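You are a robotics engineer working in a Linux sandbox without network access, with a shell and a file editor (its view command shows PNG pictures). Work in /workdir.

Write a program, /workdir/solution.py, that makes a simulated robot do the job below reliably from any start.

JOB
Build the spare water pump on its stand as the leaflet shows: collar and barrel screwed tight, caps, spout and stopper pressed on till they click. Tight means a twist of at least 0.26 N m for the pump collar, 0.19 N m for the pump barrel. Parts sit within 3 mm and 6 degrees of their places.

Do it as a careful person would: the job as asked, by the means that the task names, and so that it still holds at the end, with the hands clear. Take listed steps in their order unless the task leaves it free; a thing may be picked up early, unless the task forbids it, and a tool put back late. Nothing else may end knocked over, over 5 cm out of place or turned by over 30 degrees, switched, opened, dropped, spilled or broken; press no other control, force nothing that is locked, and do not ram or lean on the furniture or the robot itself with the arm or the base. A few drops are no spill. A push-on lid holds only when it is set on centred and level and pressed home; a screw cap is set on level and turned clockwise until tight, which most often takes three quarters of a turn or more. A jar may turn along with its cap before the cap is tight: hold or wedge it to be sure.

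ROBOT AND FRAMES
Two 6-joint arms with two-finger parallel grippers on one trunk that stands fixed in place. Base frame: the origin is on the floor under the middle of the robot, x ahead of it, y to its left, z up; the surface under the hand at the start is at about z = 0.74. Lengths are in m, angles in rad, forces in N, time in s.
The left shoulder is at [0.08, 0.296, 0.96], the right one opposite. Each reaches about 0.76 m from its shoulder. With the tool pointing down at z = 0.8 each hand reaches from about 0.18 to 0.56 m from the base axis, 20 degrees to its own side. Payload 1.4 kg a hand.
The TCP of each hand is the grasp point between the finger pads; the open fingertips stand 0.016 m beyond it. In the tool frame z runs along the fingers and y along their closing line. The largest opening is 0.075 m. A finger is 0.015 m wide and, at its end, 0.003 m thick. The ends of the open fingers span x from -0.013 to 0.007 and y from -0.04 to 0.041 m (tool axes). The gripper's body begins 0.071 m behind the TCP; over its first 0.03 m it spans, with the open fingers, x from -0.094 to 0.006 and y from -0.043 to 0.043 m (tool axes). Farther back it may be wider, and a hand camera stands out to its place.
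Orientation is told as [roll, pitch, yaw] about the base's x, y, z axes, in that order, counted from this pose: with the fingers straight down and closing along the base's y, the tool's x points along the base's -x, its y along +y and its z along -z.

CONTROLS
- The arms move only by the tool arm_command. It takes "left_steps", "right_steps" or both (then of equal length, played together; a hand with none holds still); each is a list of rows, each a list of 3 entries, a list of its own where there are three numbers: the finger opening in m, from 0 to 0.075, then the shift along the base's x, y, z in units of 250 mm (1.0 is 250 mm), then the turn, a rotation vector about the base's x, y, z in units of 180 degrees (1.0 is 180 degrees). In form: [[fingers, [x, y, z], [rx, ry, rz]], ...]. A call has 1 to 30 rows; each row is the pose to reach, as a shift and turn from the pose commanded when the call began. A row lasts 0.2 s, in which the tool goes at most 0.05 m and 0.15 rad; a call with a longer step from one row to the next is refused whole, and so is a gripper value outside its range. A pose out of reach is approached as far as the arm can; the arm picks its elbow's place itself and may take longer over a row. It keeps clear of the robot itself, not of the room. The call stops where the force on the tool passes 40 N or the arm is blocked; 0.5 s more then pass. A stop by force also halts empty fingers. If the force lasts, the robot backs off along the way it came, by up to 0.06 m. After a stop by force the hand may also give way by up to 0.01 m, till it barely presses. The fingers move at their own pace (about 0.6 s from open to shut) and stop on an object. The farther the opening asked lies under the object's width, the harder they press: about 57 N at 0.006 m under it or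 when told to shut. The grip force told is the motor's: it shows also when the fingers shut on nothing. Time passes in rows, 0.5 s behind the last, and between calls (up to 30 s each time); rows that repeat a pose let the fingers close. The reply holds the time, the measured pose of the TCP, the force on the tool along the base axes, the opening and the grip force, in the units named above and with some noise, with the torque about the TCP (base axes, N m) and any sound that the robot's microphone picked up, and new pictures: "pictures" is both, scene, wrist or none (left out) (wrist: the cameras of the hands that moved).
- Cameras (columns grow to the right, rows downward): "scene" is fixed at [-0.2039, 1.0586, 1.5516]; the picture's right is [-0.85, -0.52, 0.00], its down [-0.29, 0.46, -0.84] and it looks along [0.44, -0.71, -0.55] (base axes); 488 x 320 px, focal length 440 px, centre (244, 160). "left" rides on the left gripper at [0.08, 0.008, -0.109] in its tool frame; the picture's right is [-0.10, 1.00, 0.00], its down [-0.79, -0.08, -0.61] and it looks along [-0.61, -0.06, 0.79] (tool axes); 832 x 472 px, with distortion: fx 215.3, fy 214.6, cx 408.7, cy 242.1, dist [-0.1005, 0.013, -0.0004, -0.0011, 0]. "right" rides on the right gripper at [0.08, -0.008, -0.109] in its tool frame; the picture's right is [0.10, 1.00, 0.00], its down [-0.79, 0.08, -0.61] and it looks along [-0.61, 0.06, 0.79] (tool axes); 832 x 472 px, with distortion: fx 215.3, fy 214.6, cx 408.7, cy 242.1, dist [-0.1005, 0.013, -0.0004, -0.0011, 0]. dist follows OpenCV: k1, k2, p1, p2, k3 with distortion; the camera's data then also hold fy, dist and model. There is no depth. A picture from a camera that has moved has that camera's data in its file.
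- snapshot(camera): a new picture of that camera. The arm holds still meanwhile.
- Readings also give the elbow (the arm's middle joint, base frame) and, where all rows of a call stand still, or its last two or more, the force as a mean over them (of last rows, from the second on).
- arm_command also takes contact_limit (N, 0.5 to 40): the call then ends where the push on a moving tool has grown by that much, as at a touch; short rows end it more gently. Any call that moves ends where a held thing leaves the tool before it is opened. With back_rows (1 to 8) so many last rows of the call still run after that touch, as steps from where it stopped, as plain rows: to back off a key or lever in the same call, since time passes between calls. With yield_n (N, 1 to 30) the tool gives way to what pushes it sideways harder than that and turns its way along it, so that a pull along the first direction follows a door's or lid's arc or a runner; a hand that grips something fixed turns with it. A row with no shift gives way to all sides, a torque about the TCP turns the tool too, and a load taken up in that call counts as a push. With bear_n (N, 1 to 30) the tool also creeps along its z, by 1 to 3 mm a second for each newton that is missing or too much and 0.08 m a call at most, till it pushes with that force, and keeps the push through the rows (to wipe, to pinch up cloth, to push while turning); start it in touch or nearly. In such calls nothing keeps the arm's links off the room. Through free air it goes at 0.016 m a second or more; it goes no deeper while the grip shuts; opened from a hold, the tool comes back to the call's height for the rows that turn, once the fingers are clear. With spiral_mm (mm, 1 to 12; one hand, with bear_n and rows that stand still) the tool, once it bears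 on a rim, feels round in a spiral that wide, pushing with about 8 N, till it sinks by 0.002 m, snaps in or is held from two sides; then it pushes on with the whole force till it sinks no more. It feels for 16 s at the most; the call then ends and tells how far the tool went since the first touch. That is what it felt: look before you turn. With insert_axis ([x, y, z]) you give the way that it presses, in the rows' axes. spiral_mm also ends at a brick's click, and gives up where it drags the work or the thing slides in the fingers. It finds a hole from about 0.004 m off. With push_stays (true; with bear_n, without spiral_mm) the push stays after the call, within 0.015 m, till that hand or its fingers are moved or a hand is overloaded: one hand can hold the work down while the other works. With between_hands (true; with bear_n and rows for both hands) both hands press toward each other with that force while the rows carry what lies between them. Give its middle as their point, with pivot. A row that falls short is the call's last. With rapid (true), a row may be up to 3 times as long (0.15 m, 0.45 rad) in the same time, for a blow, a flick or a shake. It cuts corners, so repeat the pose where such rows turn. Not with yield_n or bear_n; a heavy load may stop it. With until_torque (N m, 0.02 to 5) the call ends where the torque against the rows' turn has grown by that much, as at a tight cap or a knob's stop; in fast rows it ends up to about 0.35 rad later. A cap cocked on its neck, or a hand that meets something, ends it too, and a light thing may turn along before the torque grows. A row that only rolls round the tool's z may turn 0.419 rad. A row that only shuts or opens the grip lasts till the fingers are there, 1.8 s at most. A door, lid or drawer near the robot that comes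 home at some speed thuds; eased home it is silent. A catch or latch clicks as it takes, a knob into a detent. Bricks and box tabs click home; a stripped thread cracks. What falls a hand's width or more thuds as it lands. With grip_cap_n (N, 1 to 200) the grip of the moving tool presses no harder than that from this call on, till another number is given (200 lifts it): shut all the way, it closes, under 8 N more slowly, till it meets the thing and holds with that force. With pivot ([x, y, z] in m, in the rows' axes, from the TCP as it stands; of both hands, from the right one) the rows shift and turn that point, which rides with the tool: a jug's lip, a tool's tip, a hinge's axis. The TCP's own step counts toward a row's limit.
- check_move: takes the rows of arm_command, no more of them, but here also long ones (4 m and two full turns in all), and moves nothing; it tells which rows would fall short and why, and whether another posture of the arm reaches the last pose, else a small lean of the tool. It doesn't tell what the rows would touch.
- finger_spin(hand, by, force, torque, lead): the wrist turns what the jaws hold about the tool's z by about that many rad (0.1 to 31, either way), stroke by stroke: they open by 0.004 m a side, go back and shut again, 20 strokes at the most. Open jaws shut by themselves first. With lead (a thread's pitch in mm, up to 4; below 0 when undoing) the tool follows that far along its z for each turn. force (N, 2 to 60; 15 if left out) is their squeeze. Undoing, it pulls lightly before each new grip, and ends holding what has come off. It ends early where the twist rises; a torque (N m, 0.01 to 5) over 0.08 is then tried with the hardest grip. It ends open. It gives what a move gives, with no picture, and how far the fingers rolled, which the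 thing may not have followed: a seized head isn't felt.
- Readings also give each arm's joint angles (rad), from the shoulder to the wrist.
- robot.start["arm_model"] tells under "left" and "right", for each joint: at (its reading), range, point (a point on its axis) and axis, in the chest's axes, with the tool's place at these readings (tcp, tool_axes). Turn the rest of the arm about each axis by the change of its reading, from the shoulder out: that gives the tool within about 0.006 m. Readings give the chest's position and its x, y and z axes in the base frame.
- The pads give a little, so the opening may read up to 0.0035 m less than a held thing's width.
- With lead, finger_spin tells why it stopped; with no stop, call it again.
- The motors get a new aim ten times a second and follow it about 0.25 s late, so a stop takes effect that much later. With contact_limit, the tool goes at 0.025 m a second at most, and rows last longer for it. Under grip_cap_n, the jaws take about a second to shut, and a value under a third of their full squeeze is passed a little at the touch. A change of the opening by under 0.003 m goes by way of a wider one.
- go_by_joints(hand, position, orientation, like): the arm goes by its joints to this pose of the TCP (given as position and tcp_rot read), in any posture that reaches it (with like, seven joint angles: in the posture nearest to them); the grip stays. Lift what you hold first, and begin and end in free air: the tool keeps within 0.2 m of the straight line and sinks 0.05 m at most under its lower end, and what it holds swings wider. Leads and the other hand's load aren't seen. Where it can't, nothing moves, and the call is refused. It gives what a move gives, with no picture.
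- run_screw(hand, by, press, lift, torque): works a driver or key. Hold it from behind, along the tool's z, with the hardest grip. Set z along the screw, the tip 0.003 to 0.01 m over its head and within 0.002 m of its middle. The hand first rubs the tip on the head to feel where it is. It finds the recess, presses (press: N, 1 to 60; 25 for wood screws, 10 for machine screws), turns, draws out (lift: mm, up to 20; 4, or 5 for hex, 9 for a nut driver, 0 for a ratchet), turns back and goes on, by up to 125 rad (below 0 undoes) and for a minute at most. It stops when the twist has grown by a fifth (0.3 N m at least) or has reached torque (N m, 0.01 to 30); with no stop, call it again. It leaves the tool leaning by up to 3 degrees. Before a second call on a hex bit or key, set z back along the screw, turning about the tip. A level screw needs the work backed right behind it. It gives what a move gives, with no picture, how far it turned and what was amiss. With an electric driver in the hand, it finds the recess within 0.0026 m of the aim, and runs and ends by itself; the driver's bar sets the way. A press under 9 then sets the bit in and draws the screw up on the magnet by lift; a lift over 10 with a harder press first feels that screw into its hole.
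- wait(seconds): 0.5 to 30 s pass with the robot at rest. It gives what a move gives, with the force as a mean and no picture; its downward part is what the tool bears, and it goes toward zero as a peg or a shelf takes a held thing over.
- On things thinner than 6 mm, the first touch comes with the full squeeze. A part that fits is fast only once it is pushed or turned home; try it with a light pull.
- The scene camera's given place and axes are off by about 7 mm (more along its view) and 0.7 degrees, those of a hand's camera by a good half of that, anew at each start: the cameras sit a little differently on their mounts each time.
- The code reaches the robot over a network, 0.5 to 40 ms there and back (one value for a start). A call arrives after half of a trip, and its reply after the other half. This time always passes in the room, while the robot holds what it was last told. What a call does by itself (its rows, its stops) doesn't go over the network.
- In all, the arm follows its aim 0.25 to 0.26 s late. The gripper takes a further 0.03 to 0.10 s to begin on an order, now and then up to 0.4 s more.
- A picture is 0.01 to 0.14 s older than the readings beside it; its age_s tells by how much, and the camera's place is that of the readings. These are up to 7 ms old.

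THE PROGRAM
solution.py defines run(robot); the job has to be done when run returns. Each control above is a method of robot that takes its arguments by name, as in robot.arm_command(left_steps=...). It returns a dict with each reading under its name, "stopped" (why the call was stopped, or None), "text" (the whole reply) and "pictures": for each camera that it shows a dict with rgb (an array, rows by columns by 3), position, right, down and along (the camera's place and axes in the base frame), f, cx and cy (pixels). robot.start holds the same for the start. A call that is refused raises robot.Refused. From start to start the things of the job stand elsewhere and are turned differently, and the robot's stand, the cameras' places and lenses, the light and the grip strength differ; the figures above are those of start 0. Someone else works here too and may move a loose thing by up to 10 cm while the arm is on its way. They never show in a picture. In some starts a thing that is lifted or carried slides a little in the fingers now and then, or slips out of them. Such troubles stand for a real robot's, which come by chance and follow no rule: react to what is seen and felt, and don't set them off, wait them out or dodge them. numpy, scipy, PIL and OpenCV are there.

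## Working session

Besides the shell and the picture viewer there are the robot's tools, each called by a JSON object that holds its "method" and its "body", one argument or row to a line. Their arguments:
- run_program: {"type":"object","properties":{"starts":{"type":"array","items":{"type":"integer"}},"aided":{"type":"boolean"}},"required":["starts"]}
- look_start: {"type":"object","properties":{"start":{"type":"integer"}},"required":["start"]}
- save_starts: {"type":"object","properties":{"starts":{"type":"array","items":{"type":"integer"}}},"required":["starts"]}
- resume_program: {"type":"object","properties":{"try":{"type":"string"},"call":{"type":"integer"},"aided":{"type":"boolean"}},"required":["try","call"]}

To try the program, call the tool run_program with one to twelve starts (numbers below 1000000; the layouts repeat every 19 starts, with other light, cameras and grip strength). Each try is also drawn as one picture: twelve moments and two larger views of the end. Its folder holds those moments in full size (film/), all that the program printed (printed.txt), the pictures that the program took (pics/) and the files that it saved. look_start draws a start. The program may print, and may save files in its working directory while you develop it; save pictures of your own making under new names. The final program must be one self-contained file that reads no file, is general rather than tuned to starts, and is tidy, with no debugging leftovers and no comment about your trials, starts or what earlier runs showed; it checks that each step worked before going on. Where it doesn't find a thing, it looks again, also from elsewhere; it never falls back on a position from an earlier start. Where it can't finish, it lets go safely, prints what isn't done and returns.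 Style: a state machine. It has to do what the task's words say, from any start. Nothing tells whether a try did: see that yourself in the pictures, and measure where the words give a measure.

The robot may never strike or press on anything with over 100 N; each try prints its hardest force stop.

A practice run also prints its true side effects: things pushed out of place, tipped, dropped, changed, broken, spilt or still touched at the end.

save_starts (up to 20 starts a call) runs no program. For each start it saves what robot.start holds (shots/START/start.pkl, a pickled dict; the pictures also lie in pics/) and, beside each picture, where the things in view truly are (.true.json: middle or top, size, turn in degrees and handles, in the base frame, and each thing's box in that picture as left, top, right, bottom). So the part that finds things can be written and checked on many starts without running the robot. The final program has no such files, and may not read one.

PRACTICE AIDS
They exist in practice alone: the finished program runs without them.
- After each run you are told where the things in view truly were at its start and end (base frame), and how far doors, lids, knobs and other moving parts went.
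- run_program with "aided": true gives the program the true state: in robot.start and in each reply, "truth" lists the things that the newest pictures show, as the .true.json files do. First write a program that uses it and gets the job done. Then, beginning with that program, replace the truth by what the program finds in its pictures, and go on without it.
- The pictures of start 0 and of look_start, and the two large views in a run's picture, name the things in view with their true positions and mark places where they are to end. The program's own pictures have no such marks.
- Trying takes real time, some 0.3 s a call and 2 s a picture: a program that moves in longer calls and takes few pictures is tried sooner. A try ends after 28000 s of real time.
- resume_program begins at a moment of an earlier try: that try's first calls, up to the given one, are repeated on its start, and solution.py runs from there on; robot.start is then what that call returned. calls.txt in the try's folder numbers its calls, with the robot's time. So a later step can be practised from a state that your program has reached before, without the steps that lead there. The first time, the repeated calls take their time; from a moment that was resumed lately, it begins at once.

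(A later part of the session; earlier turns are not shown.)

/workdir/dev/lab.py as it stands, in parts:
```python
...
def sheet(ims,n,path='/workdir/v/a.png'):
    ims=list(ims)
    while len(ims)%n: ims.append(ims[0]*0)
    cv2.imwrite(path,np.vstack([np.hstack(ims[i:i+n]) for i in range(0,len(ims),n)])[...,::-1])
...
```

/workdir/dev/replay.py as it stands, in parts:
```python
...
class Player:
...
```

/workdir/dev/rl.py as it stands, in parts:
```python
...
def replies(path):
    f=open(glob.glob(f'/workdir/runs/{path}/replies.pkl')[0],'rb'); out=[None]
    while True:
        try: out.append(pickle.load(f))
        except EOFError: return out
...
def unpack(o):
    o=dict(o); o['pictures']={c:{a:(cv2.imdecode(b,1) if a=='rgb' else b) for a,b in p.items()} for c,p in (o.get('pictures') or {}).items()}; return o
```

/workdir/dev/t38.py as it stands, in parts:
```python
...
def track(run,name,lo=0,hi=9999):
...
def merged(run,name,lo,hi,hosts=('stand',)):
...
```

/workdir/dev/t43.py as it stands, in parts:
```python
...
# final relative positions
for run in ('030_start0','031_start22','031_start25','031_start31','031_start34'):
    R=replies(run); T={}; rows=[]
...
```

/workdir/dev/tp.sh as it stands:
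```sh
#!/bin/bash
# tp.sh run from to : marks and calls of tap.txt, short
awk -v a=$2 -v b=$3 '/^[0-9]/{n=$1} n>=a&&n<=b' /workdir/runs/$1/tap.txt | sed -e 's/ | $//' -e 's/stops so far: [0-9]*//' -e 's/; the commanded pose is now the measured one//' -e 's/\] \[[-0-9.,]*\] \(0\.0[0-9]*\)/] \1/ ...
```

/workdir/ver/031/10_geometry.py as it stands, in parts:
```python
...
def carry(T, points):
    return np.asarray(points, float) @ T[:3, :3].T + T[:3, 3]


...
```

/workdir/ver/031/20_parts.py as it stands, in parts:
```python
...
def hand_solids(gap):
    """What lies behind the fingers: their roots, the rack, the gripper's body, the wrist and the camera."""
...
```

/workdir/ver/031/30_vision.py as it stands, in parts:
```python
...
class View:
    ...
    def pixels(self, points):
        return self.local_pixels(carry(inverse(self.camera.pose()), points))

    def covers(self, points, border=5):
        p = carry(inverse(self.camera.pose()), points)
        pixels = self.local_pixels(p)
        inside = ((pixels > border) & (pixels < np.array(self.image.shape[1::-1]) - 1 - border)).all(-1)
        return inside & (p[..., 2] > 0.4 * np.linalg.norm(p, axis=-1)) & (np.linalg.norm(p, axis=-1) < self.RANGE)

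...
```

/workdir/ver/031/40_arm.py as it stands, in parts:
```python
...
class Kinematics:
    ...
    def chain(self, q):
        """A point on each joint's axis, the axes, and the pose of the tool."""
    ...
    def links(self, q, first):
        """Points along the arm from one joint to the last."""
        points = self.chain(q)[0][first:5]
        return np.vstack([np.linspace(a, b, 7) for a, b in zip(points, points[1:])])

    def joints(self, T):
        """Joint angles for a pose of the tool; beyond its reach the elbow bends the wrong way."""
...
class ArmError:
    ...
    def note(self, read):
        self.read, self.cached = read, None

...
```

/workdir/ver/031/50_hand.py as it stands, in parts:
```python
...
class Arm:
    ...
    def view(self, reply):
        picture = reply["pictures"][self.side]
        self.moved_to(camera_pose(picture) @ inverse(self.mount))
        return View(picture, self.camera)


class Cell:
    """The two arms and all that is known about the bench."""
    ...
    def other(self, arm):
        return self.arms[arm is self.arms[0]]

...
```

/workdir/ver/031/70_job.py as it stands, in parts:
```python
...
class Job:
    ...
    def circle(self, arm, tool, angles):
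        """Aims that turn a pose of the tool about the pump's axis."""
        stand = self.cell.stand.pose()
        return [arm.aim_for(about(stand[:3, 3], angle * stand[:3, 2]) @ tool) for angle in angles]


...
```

View /workdir/v/a.png

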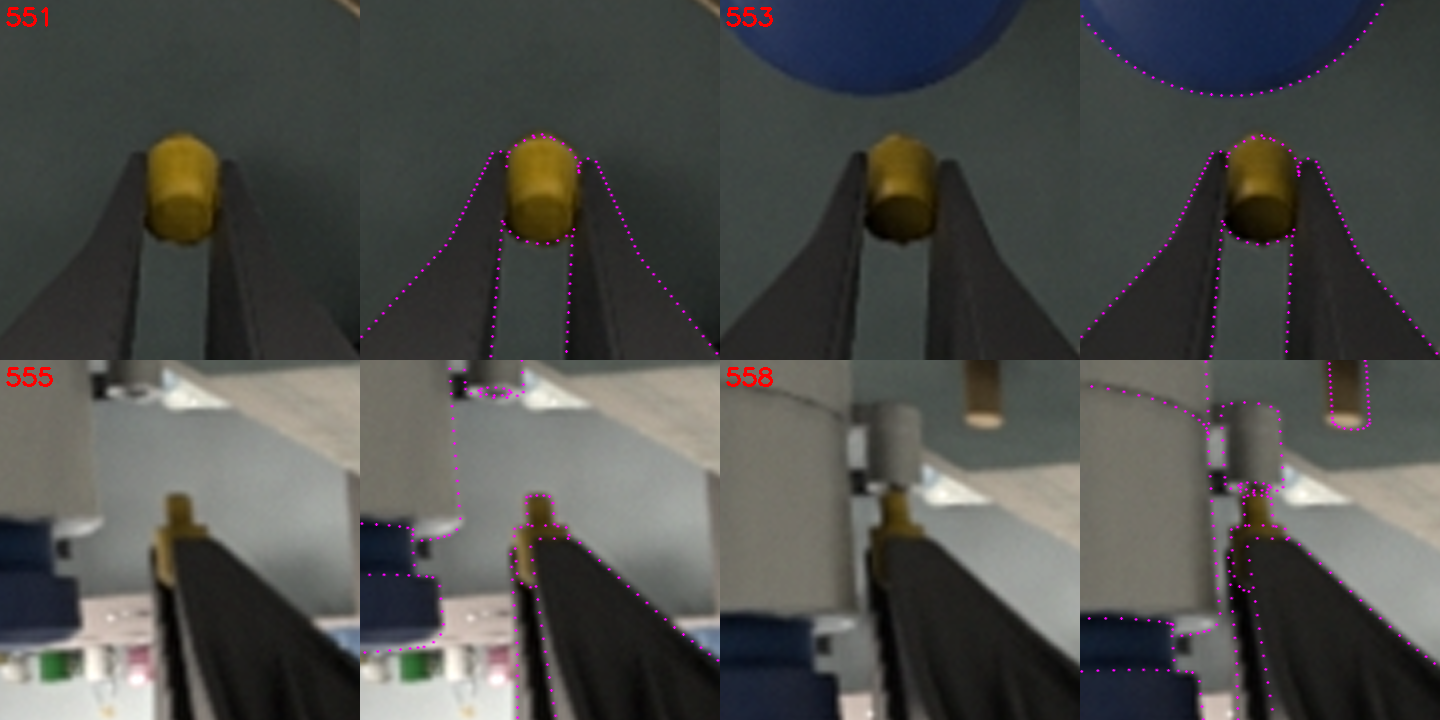

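```bash
cd /workdir/dev; ./tp.sh 031_start31 33 52 200; echo; ./tp.sh 031_start33 44 52 200; echo; ./tp.sh 031_start22 143 151 200; python -c "
from t38 import *
merged('031_start34','stopper',545,580)
" | sed -e 's/inhand/ih/'
```

```text
33 right=18 [0.5216,-0.0803,0.8813] [-2.3,-0.7,0.6] 0.0661
## see r finge 0.79 holde 0.29 bello 0.88 stand 0.53 colla 0.40 tube 0.42 seal 0.77 
35 right=13 [0.521,-0.0756,0.8798] [-0.6,0.0,0.2] 0.0661
## settle (0.0,-0.8,1.0) lag (-0.0,0.4,-0.4)
## see r finge 0.73 holde 0.32 bello 0.90 stand 0.56 colla 0.41 tube 0.52 seal 0.81 
37 right=13 [0.5198,-0.0762,0.8756] [-3.1,-0.9,-0.8] 0.0661
## settle (-1.8,-0.6,-3.2) lag (0.9,0.6,2.2)
38 right=19 [0.5232,-0.0747,0.8442] [1.5,-0.4,-0.2] 0.0661
39 right=13 [0.5202,-0.0763,0.8326] [1.5,0.9,-0.3] 0.0661
## settle (-1.6,-1.1,-5.7) lag (1.0,1.0,2.6)
40 right=3 grip_=50 [0.5201,-0.0761,0.8326] [0.6,0.4,0.2] 0.0597
## PRINT Setback: the fingers didn't close on the stand.
## STATE recover stand
41 right=1 [0.5203,-0.0764,0.8326] [1.6,1.8,0.7] 0.0605
42 right=3 [0.5191,-0.0765,0.8332] [-1.0,-0.9,-0.7] 0.0748
43 right=9 [0.5188,-0.0762,0.8607] [-2.3,-1.7,-1.4] 0.0748
44 right=20 [0.2959,-0.4612,1.0221] [1.1,-1.6,1.0] 0.0748
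## STATE arrange stand
## STATE slide stand
## take stand:R24 open 18 cost 0.4
45 right=18 [0.5207,-0.0802,0.8839] [-3.2,-1.7,-0.5] 0.0664
## see r finge 0.80 holde 0.32 bello 0.91 stand 0.56 colla 0.45 tube 0.51 seal 0.82 
47 right=13 [0.5207,-0.0754,0.8784] [-5.4,-2.3,-1.0] 0.0664
## settle (-0.4,-0.8,-0.5) lag (1.2,1.3,2.8)
48 right=19 [0.5215,-0.0732,0.8427] [-2.8,-1.0,-0.8] 0.0664
49 right=13 [0.5211,-0.0739,0.8359] [0.6,0.9,0.0] 0.0664
## settle (-0.2,0.5,-2.7) lag (1.1,0.9,1.3)
50 right=3 grip_=50 [0.5221,-0.0752,0.8379] [-0.3,0.3,1.3] 0.0473
51 right=5 [0.5219,-0.0754,0.8387] [-3.0,-1.0,-6.2] 0.0473
52 right=29 [0.3787,-0.0323,0.8416] [8.4,0.5,-7.6] 0.0471

44 left_=9 [0.2903,0.4594,1.0197] [3.1,2.9,2.7] 0.0751
45 right=18 [0.2928,-0.4626,1.0184] [2.3,-1.2,0.7] 0.0752
## STATE arrange stand
## STATE slide stand
## take stand:L36 open 18 cost 0.6
46 left_=22 [0.5486,-0.0153,0.884] [-3.1,2.7,0.4] 0.0664
## see l finge 0.85 holde 0.22 barre 0.81 stand 0.50 spout 0.63 plung 0.69 push  0.71 
48 left_=13 [0.55,-0.017,0.8818] [-1.2,0.9,-0.1] 0.0664
## settle (-0.6,0.1,0.4) lag (0.7,-1.2,1.0)
49 left_=19 [0.5511,-0.019,0.8456] [-4.4,2.8,-0.6] 0.0664
50 left_=13 [0.5502,-0.0172,0.8375] [-0.6,0.4,0.2] 0.0664
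## settle (-0.3,0.7,-3.6) lag (0.4,-0.7,0.5)
51 left_=3 grip_=50 [0.5508,-0.016,0.8377] [0.5,-0.5,-0.3] 0.0575
## PRINT Setback: the fingers didn't close on the stand.
## STATE recover stand
52 left_=1 [0.5507,-0.0163,0.8377] [-1.6,0.5,-0.6] 0.0583

143 left_=29 until=0.3 [0.3841,-0.0023,0.8486] [3.7,-4.3,5.8] 0.0557
144 left_=2 [0.3844,-0.0011,0.8488] [-0.6,1.2,0.5] 0.0557
145 left_=3 [0.3841,-0.0017,0.8489] [0.3,-0.1,0.4] 0.0749
## STATE screw collar
146 left_=8 [0.385,-0.0008,0.8764] [-0.6,0.0,-0.9] 0.0749
147 left_=25 [0.3798,-0.0005,0.8802] [3.9,-2.9,0.6] 0.0749
148 left_=1 [0.3815,0.0013,0.8805] [3.3,-3.3,0.9] 0.0749
## see l finge 0.42 stand 0.25 colla 0.80 pin 0.89  seat(0.2,0.7,1.0) t0.3
150 left_=21 [0.3818,-0.0005,0.8796] [1.0,-0.9,1.0] 0.0749 | left hand out of reach, approached as far as the arm can: row 1 (row 1: joint 6 at its end (1 is at the shoulder); short by 0.003 m and 0.0
## PRINT Setback: the left arm was stopped: out of reach.
## STATE recover collar
151 left_=1 [0.3824,0.0008,0.8795] [0.3,-0.6,0.3] 0.0749
545 see l stopp0.80  | -169,-89,-111 t0 
546 settle (0.3,-0.3,1.6) lag (-0.2,-0.8,2.1) | -169,-89,-111 t0 
548 settle (-0.6,0.8,-0.2) lag (0.1,-0.7,1.0) | -169,-89,-111 t0 
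551 see l stopp0.45  | -172,-88,-81 t1 
551 STATE fit stopper | -172,-88,-81 t1 
554 see l stopp0.73 seat(15.9,6.1,37.2) t25.2 ih(1.6,0.1,11.6) p-14.1 | 45,16,36 t1 
556 see r stopp0.23 seat(14.1,5.1,39.2) t25.8 ih(3.3,0.2,9.2) p-14.6 | 45,16,36 t1 
    557 left hand out of reach, approached as far as the arm can: row 3 (row 3
557 PRINT Setback: the left arm was stopped: out of reach. | 41,13,19 t14 
557 STATE recover stopper | 41,13,19 t14 
562 STATE set_down stopper | 41,12,47 t12 
    565 the left forearm leant on something, up to 20 N
566 see l stopp0.72  | -158,59,-63 t25 
    567 the left forearm leant on something, up to 29 N
567 PRINT Setback: something is in the way of the left hand. | -125,42,-83 t18 
567 STATE recover stopper | -125,42,-83 t18 
    568 the left forearm leant on something, up to 18 N
    569 the left forearm leant on something, up to 8 N
569 STATE fit stopper | -131,42,-58 t20 
571 see l stopp0.73 seat(11.6,9.3,29.8) t0.9 ih(2.3,-0.0,12.0) p-14.2 | 46,21,28 t27 
573 see r stopp0.43 seat(10.7,8.0,32.7) t0.3 ih(4.0,0.1,9.5) p-15.4 | 46,20,28 t27 
575 settle (-0.6,-2.3,0.6) lag (0.2,-1.6,6.9) | 36,9,7 t28 
576 see r stopp0.44 seat(-0.8,-2.5,12.3) t0.6 ih(4.0,0.1,9.4) p-15.4 | 36,9,7 t28 
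577 see l stopp0.53 seat(-0.4,-2.7,11.7) t0.5 ih(4.0,0.1,9.4) p-15.4 | 36,9,7 t28 
580 settle (-0.4,-0.4,1.3) lag (1.2,-0.1,6.8) | 36,11,8 t27 
```

```bash
cd /workdir/dev; grep -l "leant\|rammed\|struck" ../runs/*/tap.txt; grep -h "leant" ../runs/*/tap.txt | cut -c1-220; cat > t45.py <<'EOF'
from t38 import *
P=Player('031_start34',1); cell=Cell(P)
for n in (564,565,567,568,569):
    o=P.R[n][2]; cell.note(o); a=cell.arms[0]
    print(n,P.R[n][0],o['left_joint angles'],o['left_elbow'],o['left_tcp_rot']); print(a.kinematics.chain(a.joints())[0][2:5].ravel(),a.read[:3,3],a.read[:3,0],a.read[:3,2])
print(a.kinematics.base,a.kinematics.low,a.kinematics.high); print(P.R[565][2]['right_position'])
EOF
python t45.py; grep -E "^56[0-9] " ../runs/031_start34/calls.txt; ls ../runs/031_start34/film
```

```text
../runs/030_start0/tap.txt
../runs/031_start34/tap.txt
484 left_=26 [0.3103,0.0971,0.8185] [0.2,-0.7,-0.2] [-0.03,-0.11,0.0] 0.0321 | the left forearm leant on something, up to 19 N / heard: pop / stops so far: 1 / stopped in row 10 (left hand): the arm was blocked (forearm 
565 left_=4 [0.27,0.1442,0.8169] [-2.5,1.4,5.8] [0.11,0.1,-0.05] 0.0121 | the left forearm leant on something, up to 20 N
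567 left_=17 [0.3018,0.1293,0.7953] [-3.9,2.8,7.9] [-0.15,-0.38,0.03] 0.0121 | the left forearm leant on something, up to 29 N
568 left_=8 [0.3039,0.129,0.7969] [-4.4,1.6,0.8] [-0.06,-0.16,-0.01] 0.0121 | the left forearm leant on something, up to 18 N
569 left_=9 [0.2992,0.1303,0.8227] [-0.7,0.4,-1.0] [-0.01,-0.05,0.02] 0.0121 | the left forearm leant on something, up to 8 N
564 arm_command [0.475, 0.442, 0.0, 1.946, 0.993, 1.429, 0.44] [0.1756, 0.2393, 1.1995] [-0.024, 0.274, -0.023]
[0.1781 0.2392 1.1985 0.3663 0.1424 1.0611 0.3508 0.1504 0.9891] [0.2635 0.1484 0.8412] [-0.9624  0.0221  0.2706] [-0.271  -0.0178 -0.9624]
565 arm_command [0.476, 0.485, 0.0, 1.979, 0.874, 1.429, 0.442] [0.1868, 0.2337, 1.1957] [-0.042, 0.239, -0.026]
[0.187  0.2343 1.1934 0.3651 0.1424 1.0403 0.3522 0.149  0.9676] [0.27   0.1442 0.8169] [-0.9712  0.0253  0.2367] [-0.2375 -0.0358 -0.9707]
567 arm_command [0.464, 0.522, 0.0, 1.981, 0.698, 1.415, 0.443] [0.1942, 0.2318, 1.1911] [-0.115, 0.119, -0.023]
[0.1956 0.232  1.1886 0.3694 0.145  1.0278 0.3655 0.1469 0.9538] [0.3018 0.1293 0.7953] [-0.9927  0.0228  0.1187] [-0.1205 -0.112  -0.9864]
568 arm_command [0.463, 0.518, 0.0, 1.977, 0.696, 1.415, 0.442] [0.1952, 0.2343, 1.1869] [-0.118, 0.111, -0.023]
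[0.1947 0.2327 1.1893 0.3696 0.1455 1.0299 0.3663 0.1471 0.9559] [0.3039 0.129  0.7969] [-0.9936  0.0229  0.1108] [-0.1127 -0.1152 -0.9869]
569 arm_command [0.459, 0.469, 0.0, 1.939, 0.813, 1.401, 0.436] [0.1837, 0.238, 1.1927] [-0.121, 0.143, -0.022]
[0.1848 0.2384 1.1954 0.3719 0.1463 1.0534 0.3667 0.1489 0.9795] [0.2992 0.1303 0.8227] [-0.9896  0.0218  0.1425] [-0.1441 -0.1176 -0.9826]
[0.06   0.2999 0.9598] [-2.5831 -1.5359  0.5402 -1.5359  0.0349 -2.0595] [3.0194 2.0595 3.0543 1.5359 3.1067 2.0595]
[0.2935, -0.4608, 1.0199]
560 1383.4 s arm_command
561 1384.7 s arm_command
562 1387.1 s arm_command
563 1400.3 s arm_command
564 1407.2 s arm_command
565 1408.5 s arm_command
566 1408.6 s snapshot
567 1412.8 s arm_command
568 1414.9 s arm_command
569 1417.2 s arm_command
00_0s.png
01_72s.png
02_135s.png
03_197s.png
04_314s.png
05_485s.png
06_749s.png
07_976s.png
08_1208s.png
09_1424s.png
10_1755s.png
11_2087s.png
```

```bash
cd /workdir/dev; cat > t46.py <<'EOF'
from t38 import *
# the other arm's wrist as the watching camera sees it, with the chain drawn in
def arm_pics(run,calls):
    P=Player(run,1); cell=Cell(P); ims=[]
    for n in range(1,max(calls)+1):
        o=unpack(P.R[n][2]) if n in calls else P.R[n][2]; cell.note(o)
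        if n in calls:
            side=P.R[n][1]['camera']; a=cell.arms[side=='right']; b=cell.other(a); v=a.view(o)
            im=cv2.resize(np.clip(v.image*1.6,0,255).astype(np.uint8),None,fx=1.7,fy=1.7,interpolation=cv2.INTER_CUBIC)
            q=b.joints(); pts,axes,tool=b.kinematics.chain(q); out=axes[4]*b.kinematics.sign
            for p,c in [(p,(255,0,0)) for p in b.kinematics.links(q,2)]+[(pts[4]+k*out,(0,255,0)) for k in(.02,.04,.06,.08)]+[(p,(255,255,0)) for p in carry(tool,np.vstack([s.hull for s in hand_solids(0.03)]))]:
                if v.covers(p): cv2.circle(im,tuple(np.int32(v.pixels(p)*1.7)),3,c,-1)
            ims.append(im[::-1,::-1][:560,250:1200])
    sheet(ims,2)
arm_pics('031_start31',[555,527,500,704])
EOF
python t46.py
```

```text
(no output)
```

View /workdir/v/a.png

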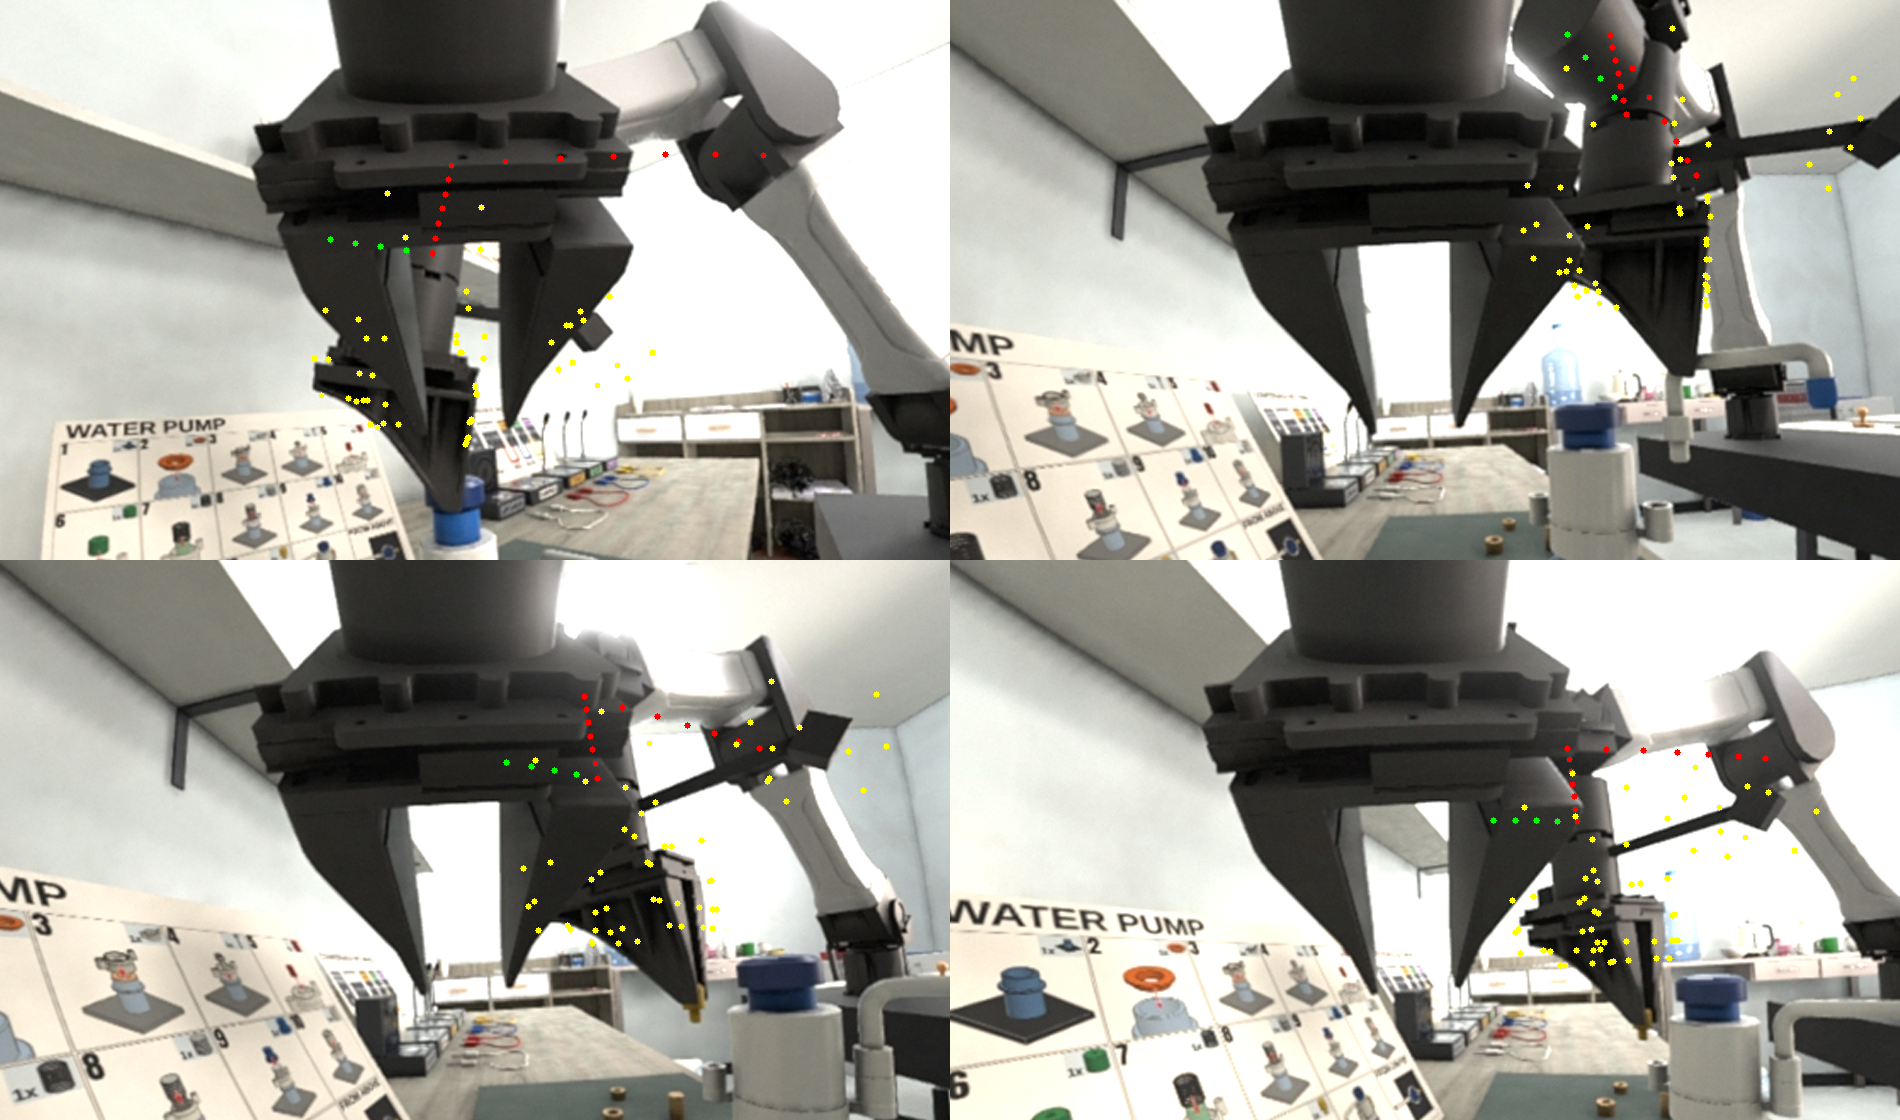

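```bash
cd /workdir/dev; grep -n "take barre" -A14 ../runs/031_start22/tap.txt | cut -c1-170; python -c "
from t38 import *
track('031_start22','barrel',0,420)
"; ./tp.sh 031_start20 54 64; ./tp.sh 031_start29 20 28
```

```text
606:## take barre:R24 open 18 cost 0.4
607-372 right=11 [0.5322,-0.3971,0.8389] [-5.1,0.1,-0.6] [0.0,-0.06,0.02] 0.0732 | 
608-373 camer=right  | 
609-## see r finge 0.79 barre 0.58 
610-374 right=13 [0.531,-0.3959,0.8351] [4.3,-1.6,-1.0] [0.02,0.01,0.06] 0.0732 | 
611-## settle (-3.0,0.8,0.6) lag (1.1,1.8,4.6)
612-375 right=19 [0.536,-0.3964,0.7967] [-0.9,0.5,0.0] [-0.01,0.02,0.03] 0.0732 | 
613-376 right=13 [0.5334,-0.396,0.7945] [-4.2,1.6,-0.1] [-0.02,-0.06,0.01] 0.0732 | 
614-## settle (-0.6,0.6,0.2) lag (0.1,1.5,3.2)
615-377 right=3 grip_=50 [0.5335,-0.3965,0.7951] [0.9,0.3,-0.1] [-0.02,0.05,0.04] 0.0537 | 
616-378 right=10 [0.5315,-0.397,0.8268] [1.6,-0.2,-1.0] [0.03,-0.02,-0.05] 0.0537 | 
617-379 camer=right  | 
618-## see r finge 0.73 barre 0.32  inhand(-1.9,0.0,10.4) p24.5
619-## STATE fit barrel
620-380 right=23 [0.3827,-0.0012,0.9922] [-2.3,-3.3,-1.2] [0.0,-0.06,-0.08] 0.0537 | 
1 [0.539, -0.4, 0.772] [0.738, 0.805] 119.0 16
24 [0.539, -0.4, 0.772] [0.738, 0.805] 120.0 16
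100 [0.539, -0.401, 0.772] [0.738, 0.805] 120.0 16
333 [0.539, -0.401, 0.771] [0.738, 0.805] 120.0 16
377 [0.54, -0.4, 0.772] [0.738, 0.805] 120.0 16
378 [0.537, -0.399, 0.803] [0.769, 0.837] 120.0 17
380 [0.39, 0.004, 0.968] [0.935, 1.0] -173.0 14
384 [0.385, 0.005, 0.945] [0.912, 0.977] -173.0 13
385 [0.384, 0.006, 0.942] [0.909, 0.974] -172.0 13
388 [0.385, 0.005, 0.947] [0.915, 0.979] -173.0 12
389 [0.385, 0.007, 0.946] [0.914, 0.978] -173.0 12
390 [0.385, 0.007, 0.947] [0.915, 0.979] -172.0 12
393 [0.384, 0.007, 0.944] [0.912, 0.977] -172.0 12
394 [0.385, 0.007, 0.944] [0.912, 0.976] -173.0 12
395 [0.384, 0.006, 0.944] [0.912, 0.976] -173.0 12
398 [0.384, 0.005, 0.944] [0.912, 0.976] -173.0 12
399 [0.386, 0.008, 0.947] [0.915, 0.979] -172.0 11
400 [0.385, 0.007, 0.944] [0.912, 0.977] -173.0 12
401 [0.384, 0.006, 0.935] [0.903, 0.967] -172.0 12
402 [0.383, 0.008, 0.927] [0.895, 0.959] -172.0 12
403 [0.384, 0.008, 0.918] [0.886, 0.95] -172.0 11
404 [0.385, 0.008, 0.912] [0.88, 0.943] -173.0 11
405 [0.384, 0.008, 0.903] [0.871, 0.935] -172.0 12
406 [0.384, 0.008, 0.897] [0.865, 0.929] -172.0 11
407 [0.386, 0.008, 0.896] [0.864, 0.928] -172.0 11
409 [0.387, 0.008, 0.896] [0.864, 0.928] -172.0 11
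412 [0.385, 0.008, 0.952] [0.919, 0.984] -173.0 12
413 [0.385, 0.008, 0.95] [0.918, 0.982] -173.0 12
414 [0.385, 0.007, 0.95] [0.918, 0.982] -173.0 12
416 [0.383, 0.005, 0.945] [0.915, 0.976] -172.0 9
417 [0.385, 0.007, 0.945] [0.915, 0.976] -173.0 9
420 [0.385, 0.005, 0.944] [0.913, 0.974] -173.0 9
54 left_=11 [0.3695,0.2952,0.8045] [0.9,0.1,-1.9] 0.0551
## see l finge 0.05 holde 0.70 push  0.71 colla 0.81 bello 0.76 sprin 0.38 pin 0.91  inhand(0.5,1.0,12.6) p0.1
## STATE fit collar
56 left_=28 [0.2702,0.0419,0.8782] [0.2,0.5,-0.5] 0.0551
## see l finge 0.33 stand 0.19 colla 0.55 spout 0.54 bello 0.84 stopp 0.57  seat(-1.5,4.7,32.4) t1.8 inhand(0.6,0.7,12.5) p0.8
58 right=24 [0.4362,0.0575,0.9237] [-2.5,-2.0,-0.2] 0.0304
## see r finge 0.97 holde 0.18 seal 0.70 stand 0.25 colla 0.56 tube 0.55 push  0.48  seat(-1.4,4.1,32.8) t1.7 inhand(0.6,0.7,12.5) p0.8
60 left_=16 [0.2695,0.0387,0.8623] [0.0,0.5,-0.1] 0.0551
61 left_=13 [0.2699,0.0384,0.8631] [0.1,-0.3,-0.3] 0.0551
## settle (-1.2,0.2,-2.0) lag (0.4,-0.5,1.0)
## see r finge 0.97 holde 0.19 stand 0.28 colla 0.52 tube 0.54 push  0.47 sprin 0.30  seat(-1.1,0.2,17.0) t0.1 inhand(0.6,0.7,12.5) p0.8
## PRINT The stand was not at its place.
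## see l finge 0.35 stand 0.13 colla 0.63 bello 0.78 stopp 0.64 
## PRINT Setback: the stand has moved.
## STATE recover collar
64 left_=1 [0.2696,0.0381,0.8632] [1.8,-2.1,-0.1] 0.0551
20 left_=17 [0.2205,0.3587,0.7695] [1.3,-0.2,5.4] 0.0654
21 left_=13 [0.2212,0.3588,0.7689] [2.2,-0.7,9.8] 0.0653
## settle (1.4,0.8,4.4) lag (-0.5,-0.5,-8.1)
22 left_=3 grip_=30 [0.2202,0.3589,0.7692] [1.5,-1.6,9.2] 0.0461
23 left_=7 [0.2178,0.3581,0.7848] [0.4,0.1,-1.8] 0.0461
## see l finge 0.13 tube 0.92 seal 0.59 holde 0.17 sprin 0.44 spout 0.34 valve 0.56  inhand(-1.5,-0.0,15.4) p-15.7
## STATE fit seal
25 left_=26 [0.3504,0.0212,0.8709] [-2.1,3.5,-0.1] 0.0461
## PRINT The stand was not at its place.
## see l finge 0.22 stand 0.12 seal 0.69 colla 0.75 barre 0.82 bello 0.85 push  0.29 
27 right=22 [0.4915,-0.0767,0.9208] [-2.6,-0.7,1.0] 0.0301
## see r finge 0.94 spout 0.85 stand 0.38 seal 0.23 colla 0.41 push  0.40 valve 0.03 
## PRINT Setback: the stand has moved.
## STATE recover seal
```

```bash
cd /workdir/dev; python - <<'EOF'
from t38 import *
R=replies('031_start25'); print([k for k in R[701][2]]); print(R[701][2]['text'][:200]); print(R[701][2].get('heard'),R[701][2].get('sound'))
import re,collections
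c=collections.Counter()
for f in glob.glob('/workdir/runs/*/tap.txt'):
    for l in open(f):
        for m in re.findall(r'heard:[^/|]*',l): c[m.strip()]+=1
print(c)
print(replies('031_start22')[150][2]['text'][:700])
EOF
cat dry.py t30.py t25.py rl.py
```

```text
['stopped', 'text', 'time_s', 'left_position', 'left_tcp_rot', 'left_contact_force', 'left_wrist_torque', 'left_finger_gap', 'left_gripper_force', 'left_joint angles', 'left_elbow', 'right_position', 'right_tcp_rot', 'right_contact_force', 'right_wrist_torque', 'right_finger_gap', 'right_gripper_force', 'right_joint angles', 'right_elbow', "left joints allow a turn about the tool's z of", 'chest position', 'chest axes', 'heard', 'truth', 'pictures']
time_s: 1773.7
left_position: [0.4529, 0.1136, 0.8726]
left_tcp_rot: [0.019, -0.904, -1.873]
left_contact_force: [3.6, 2.0, 4.8]
left_wrist_torque: [0.06, 0.04, -0.05]
left_finger_gap: 0.0123
left_gri
snap None
Counter({'heard: snap': 25, 'heard: pop': 4, 'heard: thud': 3, 'heard: thud, thud, thud': 1})
time_s: 370.1
left_position: [0.3818, -0.0005, 0.8796]
left_tcp_rot: [0.014, 0.014, 1.395]
left_contact_force: [1.0, -0.9, 1.0]
left_wrist_torque: [0.07, 0.08, -0.08]
left_finger_gap: 0.0749
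left_gripper_force: 0.1
left_joint angles: [0.654, 0.62, 0.0, 1.414, 1.114, 1.552, 2.049]
left_elbow: [0.1955, 0.1932, 1.1755]
left hand out of reach, approached as far as the arm can: row 1 (row 1: joint 6 at its end (1 is at the shoulder); short by 0.003 m and 0.07 rad)
right_position: [0.291, -0.4621, 1.0181]
right_tcp_rot: [0.009, -0.306, -0.604]
right_contact_force: [1.1, -0.1, -0.2]
right_wrist_torque: [-0.01, -0.02, 0.04]
right_finger_gap: 0.0298
right_gripper_force: 0.1
right_joint angles: [-0.61
from t30 import *
class Sim:
    class Refused(Exception): pass
    def __init__(s,start): s.start=start; s.n=0; s.rows=0; s.pics=0; s.turned=Counter()
    def arm_command(s,**kw):
        side='left' if 'left_steps' in kw else 'right'; rows=kw[side+'_steps']; cell=s.job.cell; arm=cell.arms[side=='right']; s.n+=1; s.rows+=len(rows)
        assert 1<=len(rows)<=30
        prev=arm.aim; text=''; stopped=None
        for f,t,r in rows:
            T=pose(turn(np.array(r)*np.pi)@arm.aim[:3,:3],arm.aim[:3,3]+np.array(t)*0.25)
            assert np.linalg.norm((T-prev)[:3,3])<0.05 and np.linalg.norm(rotvec(T[:3,:3]@prev[:3,:3].T))<0.15
            if arm.kinematics.room(arm.kinematics.joints(T))<-0.03: text='out of reach'; print('   OOR',arm.kinematics.joints(T)); T=prev; break
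            if 'until_torque' in kw:
                p=s.job.todo[0]
                if s.turned[p]>4*np.pi: stopped='torque'; T=prev; break
                s.turned[p]+=np.linalg.norm(rotvec(T[:3,:3]@prev[:3,:3].T))
            prev=T
        if arm.held:
            p=arm.held; st=STEPS[p.name]
            if p is not cell.stand:
                true=arm.error.correct(T)[0]@arm.tool.local@p.local; D=inverse(cell.seat(p))@true
                if np.hypot(*D[:2,3])<0.005 and D[2,3]<st.early:
                    T=lifted(T,st.early-D[2,3]); text+='snap' if st.joint=='pressed' else ''
        R=T[:3,:3]@np.diag([-1.,1,-1]); rpy=[np.arctan2(R[2,1],R[2,2]),-np.arcsin(R[2,0]),np.arctan2(R[1,0],R[0,0])]
        gap=f if f>0 else STEPS[s.target.name].width-0.001
        return {**cell.readings,side+'_position':T[:3,3],side+'_tcp_rot':rpy,side+'_finger_gap':gap,'text':text,'stopped':stopped}
def dry(n):
    cell=quick(n,Sim); R=cell.robot
    for a in cell.arms:
        T=a.read; Q=T[:3,:3]@np.diag([-1.,1,-1]); cell.readings[a.side+'_position']=T[:3,3]; cell.readings[a.side+'_tcp_rot']=[np.arctan2(Q[2,1],Q[2,2]),-np.arcsin(Q[2,0]),np.arctan2(Q[1,0],Q[0,0])]
    cell.belief.spread*=0; cell.belief.spread+=np.eye(len(cell.belief.spread))*1e-12
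    job=Job.__new__(Job); Cell_=Cell; globals_=Job.__init__.__globals__; globals_['Cell']=lambda r:cell; job.__init__(R); globals_['Cell']=Cell_; R.job=job
    def see(arm,focus=(),view=None): R.pics+=1; return {b:0.8 for b in focus}
    cell.see=cell.inspect=see; cell.find_spin=lambda a,p:see(a,[p]); job.survey=job.plan; job.PATIENCE=5; log=[]
    co=job.close_on
    def close_on(st): R.target=st.site.part; co(st)
    job.close_on=close_on
    def wrapd(name,f):
        g=getattr(job,name)
        def h(*a,**k): f(*a,**k); return g(*a,**k)
        setattr(job,name,h)
    wrapd('take',lambda st:log.append('%s:%s%d/%d(%.1f)'%(st.site.part.name[:5],st.arm.side[0].upper(),pitch(st.hold),(st.opening-STEPS[st.site.part.name].width)*1000+.5,st.cost)))
    wrapd('set_down',lambda:log.append('v'))
    wrapd('fit',lambda:log.append('>%.1f'%job.leg.end.cost))
    wrapd('slide',lambda:log.append('SLIDE%.0f'%(1000*np.linalg.norm(job.leg.end.target()[:3,3]-cell.stand.place()))))
    lo=job.planner.lookouts
    def lookout(arm,p,av):
        return lo(arm,p,av)
    wa=job.watch
    def watch(arm,p,st): wa(arm,p,st); d=arm.camera.place()-p; log.append('o%d/%d'%(100*np.linalg.norm(d),abs(wrap(heading(d)-heading(st.arm.camera.place()-p)))/DEG))
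    job.watch=watch
    globals_['print']=lambda *a: None if 'in place' in str(a[0]) else log.append(' '.join(map(str,a)))
    t=time.time(); job.run(); del globals_['print']
    print(n,' '.join(log),'| strokes',[job.tries[cell.parts[k]] for k in('collar','barrel')],'calls',R.n,'rows',R.rows,'pics',R.pics,'t %.0f'%(time.time()-t),flush=True)
if __name__=='__main__':
    for n in map(int,sys.argv[1:]): dry(n)
from lab import *
def quick(n,robot=None):
    st=pickle.load(open(f'/workdir/ck/stock{n}.pkl','rb'))
    cell=Cell(robot(st['start']) if robot else Fake(st['start'])); cell.board.local=st['board']; cell.leaflet.local=st['leaflet']; cell.leaflet.known=cell.holders.known=True
    for k,T in st['parts'].items(): cell.parts[k].local=T; cell.parts[k].known=True
    for a,v in zip(cell.arms,st['err']):
        a.error.values=v; a.moved_to(a.kinematics.forward(a.home)); a.aim=a.read
    return cell
def pitch(h): return round(float(np.degrees(np.arcsin(np.clip(-h[2,0],-1,1)))))
def desc(leg): return 'NONE' if leg.cost==np.inf else '%s%d%s %.1f'%(leg.start.arm.side[0].upper(),pitch(leg.start.hold),'' if leg.end.site.seat else '>',leg.cost)
if __name__=='__main__':
  for n in map(int,sys.argv[1:]):
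    cell=quick(n); P=Planner(cell); t=time.time()
    if n==0: print({k:(len(holds(p)),sorted({pitch(h.tool) for h in holds(p)})) for k,p in cell.parts.items()}, time.time()-t)
    t=time.time(); pr=P.spin_prices(cell.stand.pose())
    print(n,P.reaches(cell.stand.local[:3,3]).round(2),pr[::2].round(1),'t %.1f'%(time.time()-t),flush=True)
from lab import *
from t21 import tposes
def stock(n):
    start,log,truth=load_survey(n)
    cell=Cell(Fake(start)); A={a.side:a for a in cell.arms}
    cell.board.put(None,board_guess([a.view(start) for a in cell.arms],[cell.hands()]*2),doubt(40,1,0.05,5))
    shots=[(a,cell.readings,start) for a in cell.arms]
    for side,rd,pic in log: cell.note(rd); shots.append((A[side],cell.readings,{'pictures':{side:pic}}))
    cell.take_stock(shots)
    return cell,shots,truth
if __name__=='__main__':
  for n in map(int,sys.argv[1:]):
    t1=time.time(); cell,shots,truth=stock(n); T=tposes(truth)
    tl={NAMES.get(t['name']):t.get('tilt',0) for t in truth}
    # align gauge
    names=[k for k,p in cell.parts.items() if p.known and not tl[k]]
    a=np.array([cell.parts[k].local[:2,3] for k in names]); b=np.array([T[k][:2,3] for k in names])
    M=cv2.estimateAffinePartial2D(a*1000,b*1000,method=cv2.LMEDS)[0]; sc=np.hypot(*M[:,0]); E=dict(zip(names,np.linalg.norm(a*1000@M[:,:2].T+M[:,2]-b*1000,axis=1)))
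    D=inverse(T['leaflet'])@cell.leaflet.local
    line='%d scale %.3f med %.1f leaf %s %.0f'%(n,sc,np.median(list(E.values())),np.round(D[:2,3]*1000),heading(D[:,0])/DEG)
    for name,p in cell.parts.items():
        if not p.known: line+=' %s MISSING'%name; continue
        e=E.get(name,0); dt=tilt(p.local)/DEG-tl[name]; dz=(p.local-T[name])[2,3]*1000
        sp=0 if len(p.solids)==1 else wrap(heading(p.local[:,0])-heading(T[name][:,0]))/DEG
        if name=='stand': sp=(sp+90)%180-90
        if e>2.5 or abs(dt)>3 or abs(sp)>3 or abs(dz)>2 and not tl[name]: line+=' [%s e%.0f dz%.0f tilt %.0f/%d spin %.0f]'%(name,e,dz,tilt(p.local)/DEG,tl[name],sp)
    t2=time.time()-t1; low=[]
    for A,rd,rep in shots:
        cell.note(rd); v=A.view(rep); sh=cell.study(A,v,count=14)
        low+=[(b.name,round(float(s),2)) for b,s in sh.items() if s<0.33 and v.clear(b,cell.things()+cell.hands())]
    print(line,'low',low,'t %.1f'%t2,flush=True)
from lab import *
def replies(path):
    f=open(glob.glob(f'/workdir/runs/{path}/replies.pkl')[0],'rb'); out=[None]
    while True:
        try: out.append(pickle.load(f))
        except EOFError: return out
def tr(o,*names): return {NAMES[t['name']]:(t['centre'][:2],t['foot_top_z'][0],t['yaw'],t.get('tilt')) for t in o.get('truth',[]) if NAMES.get(t['name']) in names}
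def unpack(o):
    o=dict(o); o['pictures']={c:{a:(cv2.imdecode(b,1) if a=='rgb' else b) for a,b in p.items()} for c,p in (o.get('pictures') or {}).items()}; return o
```

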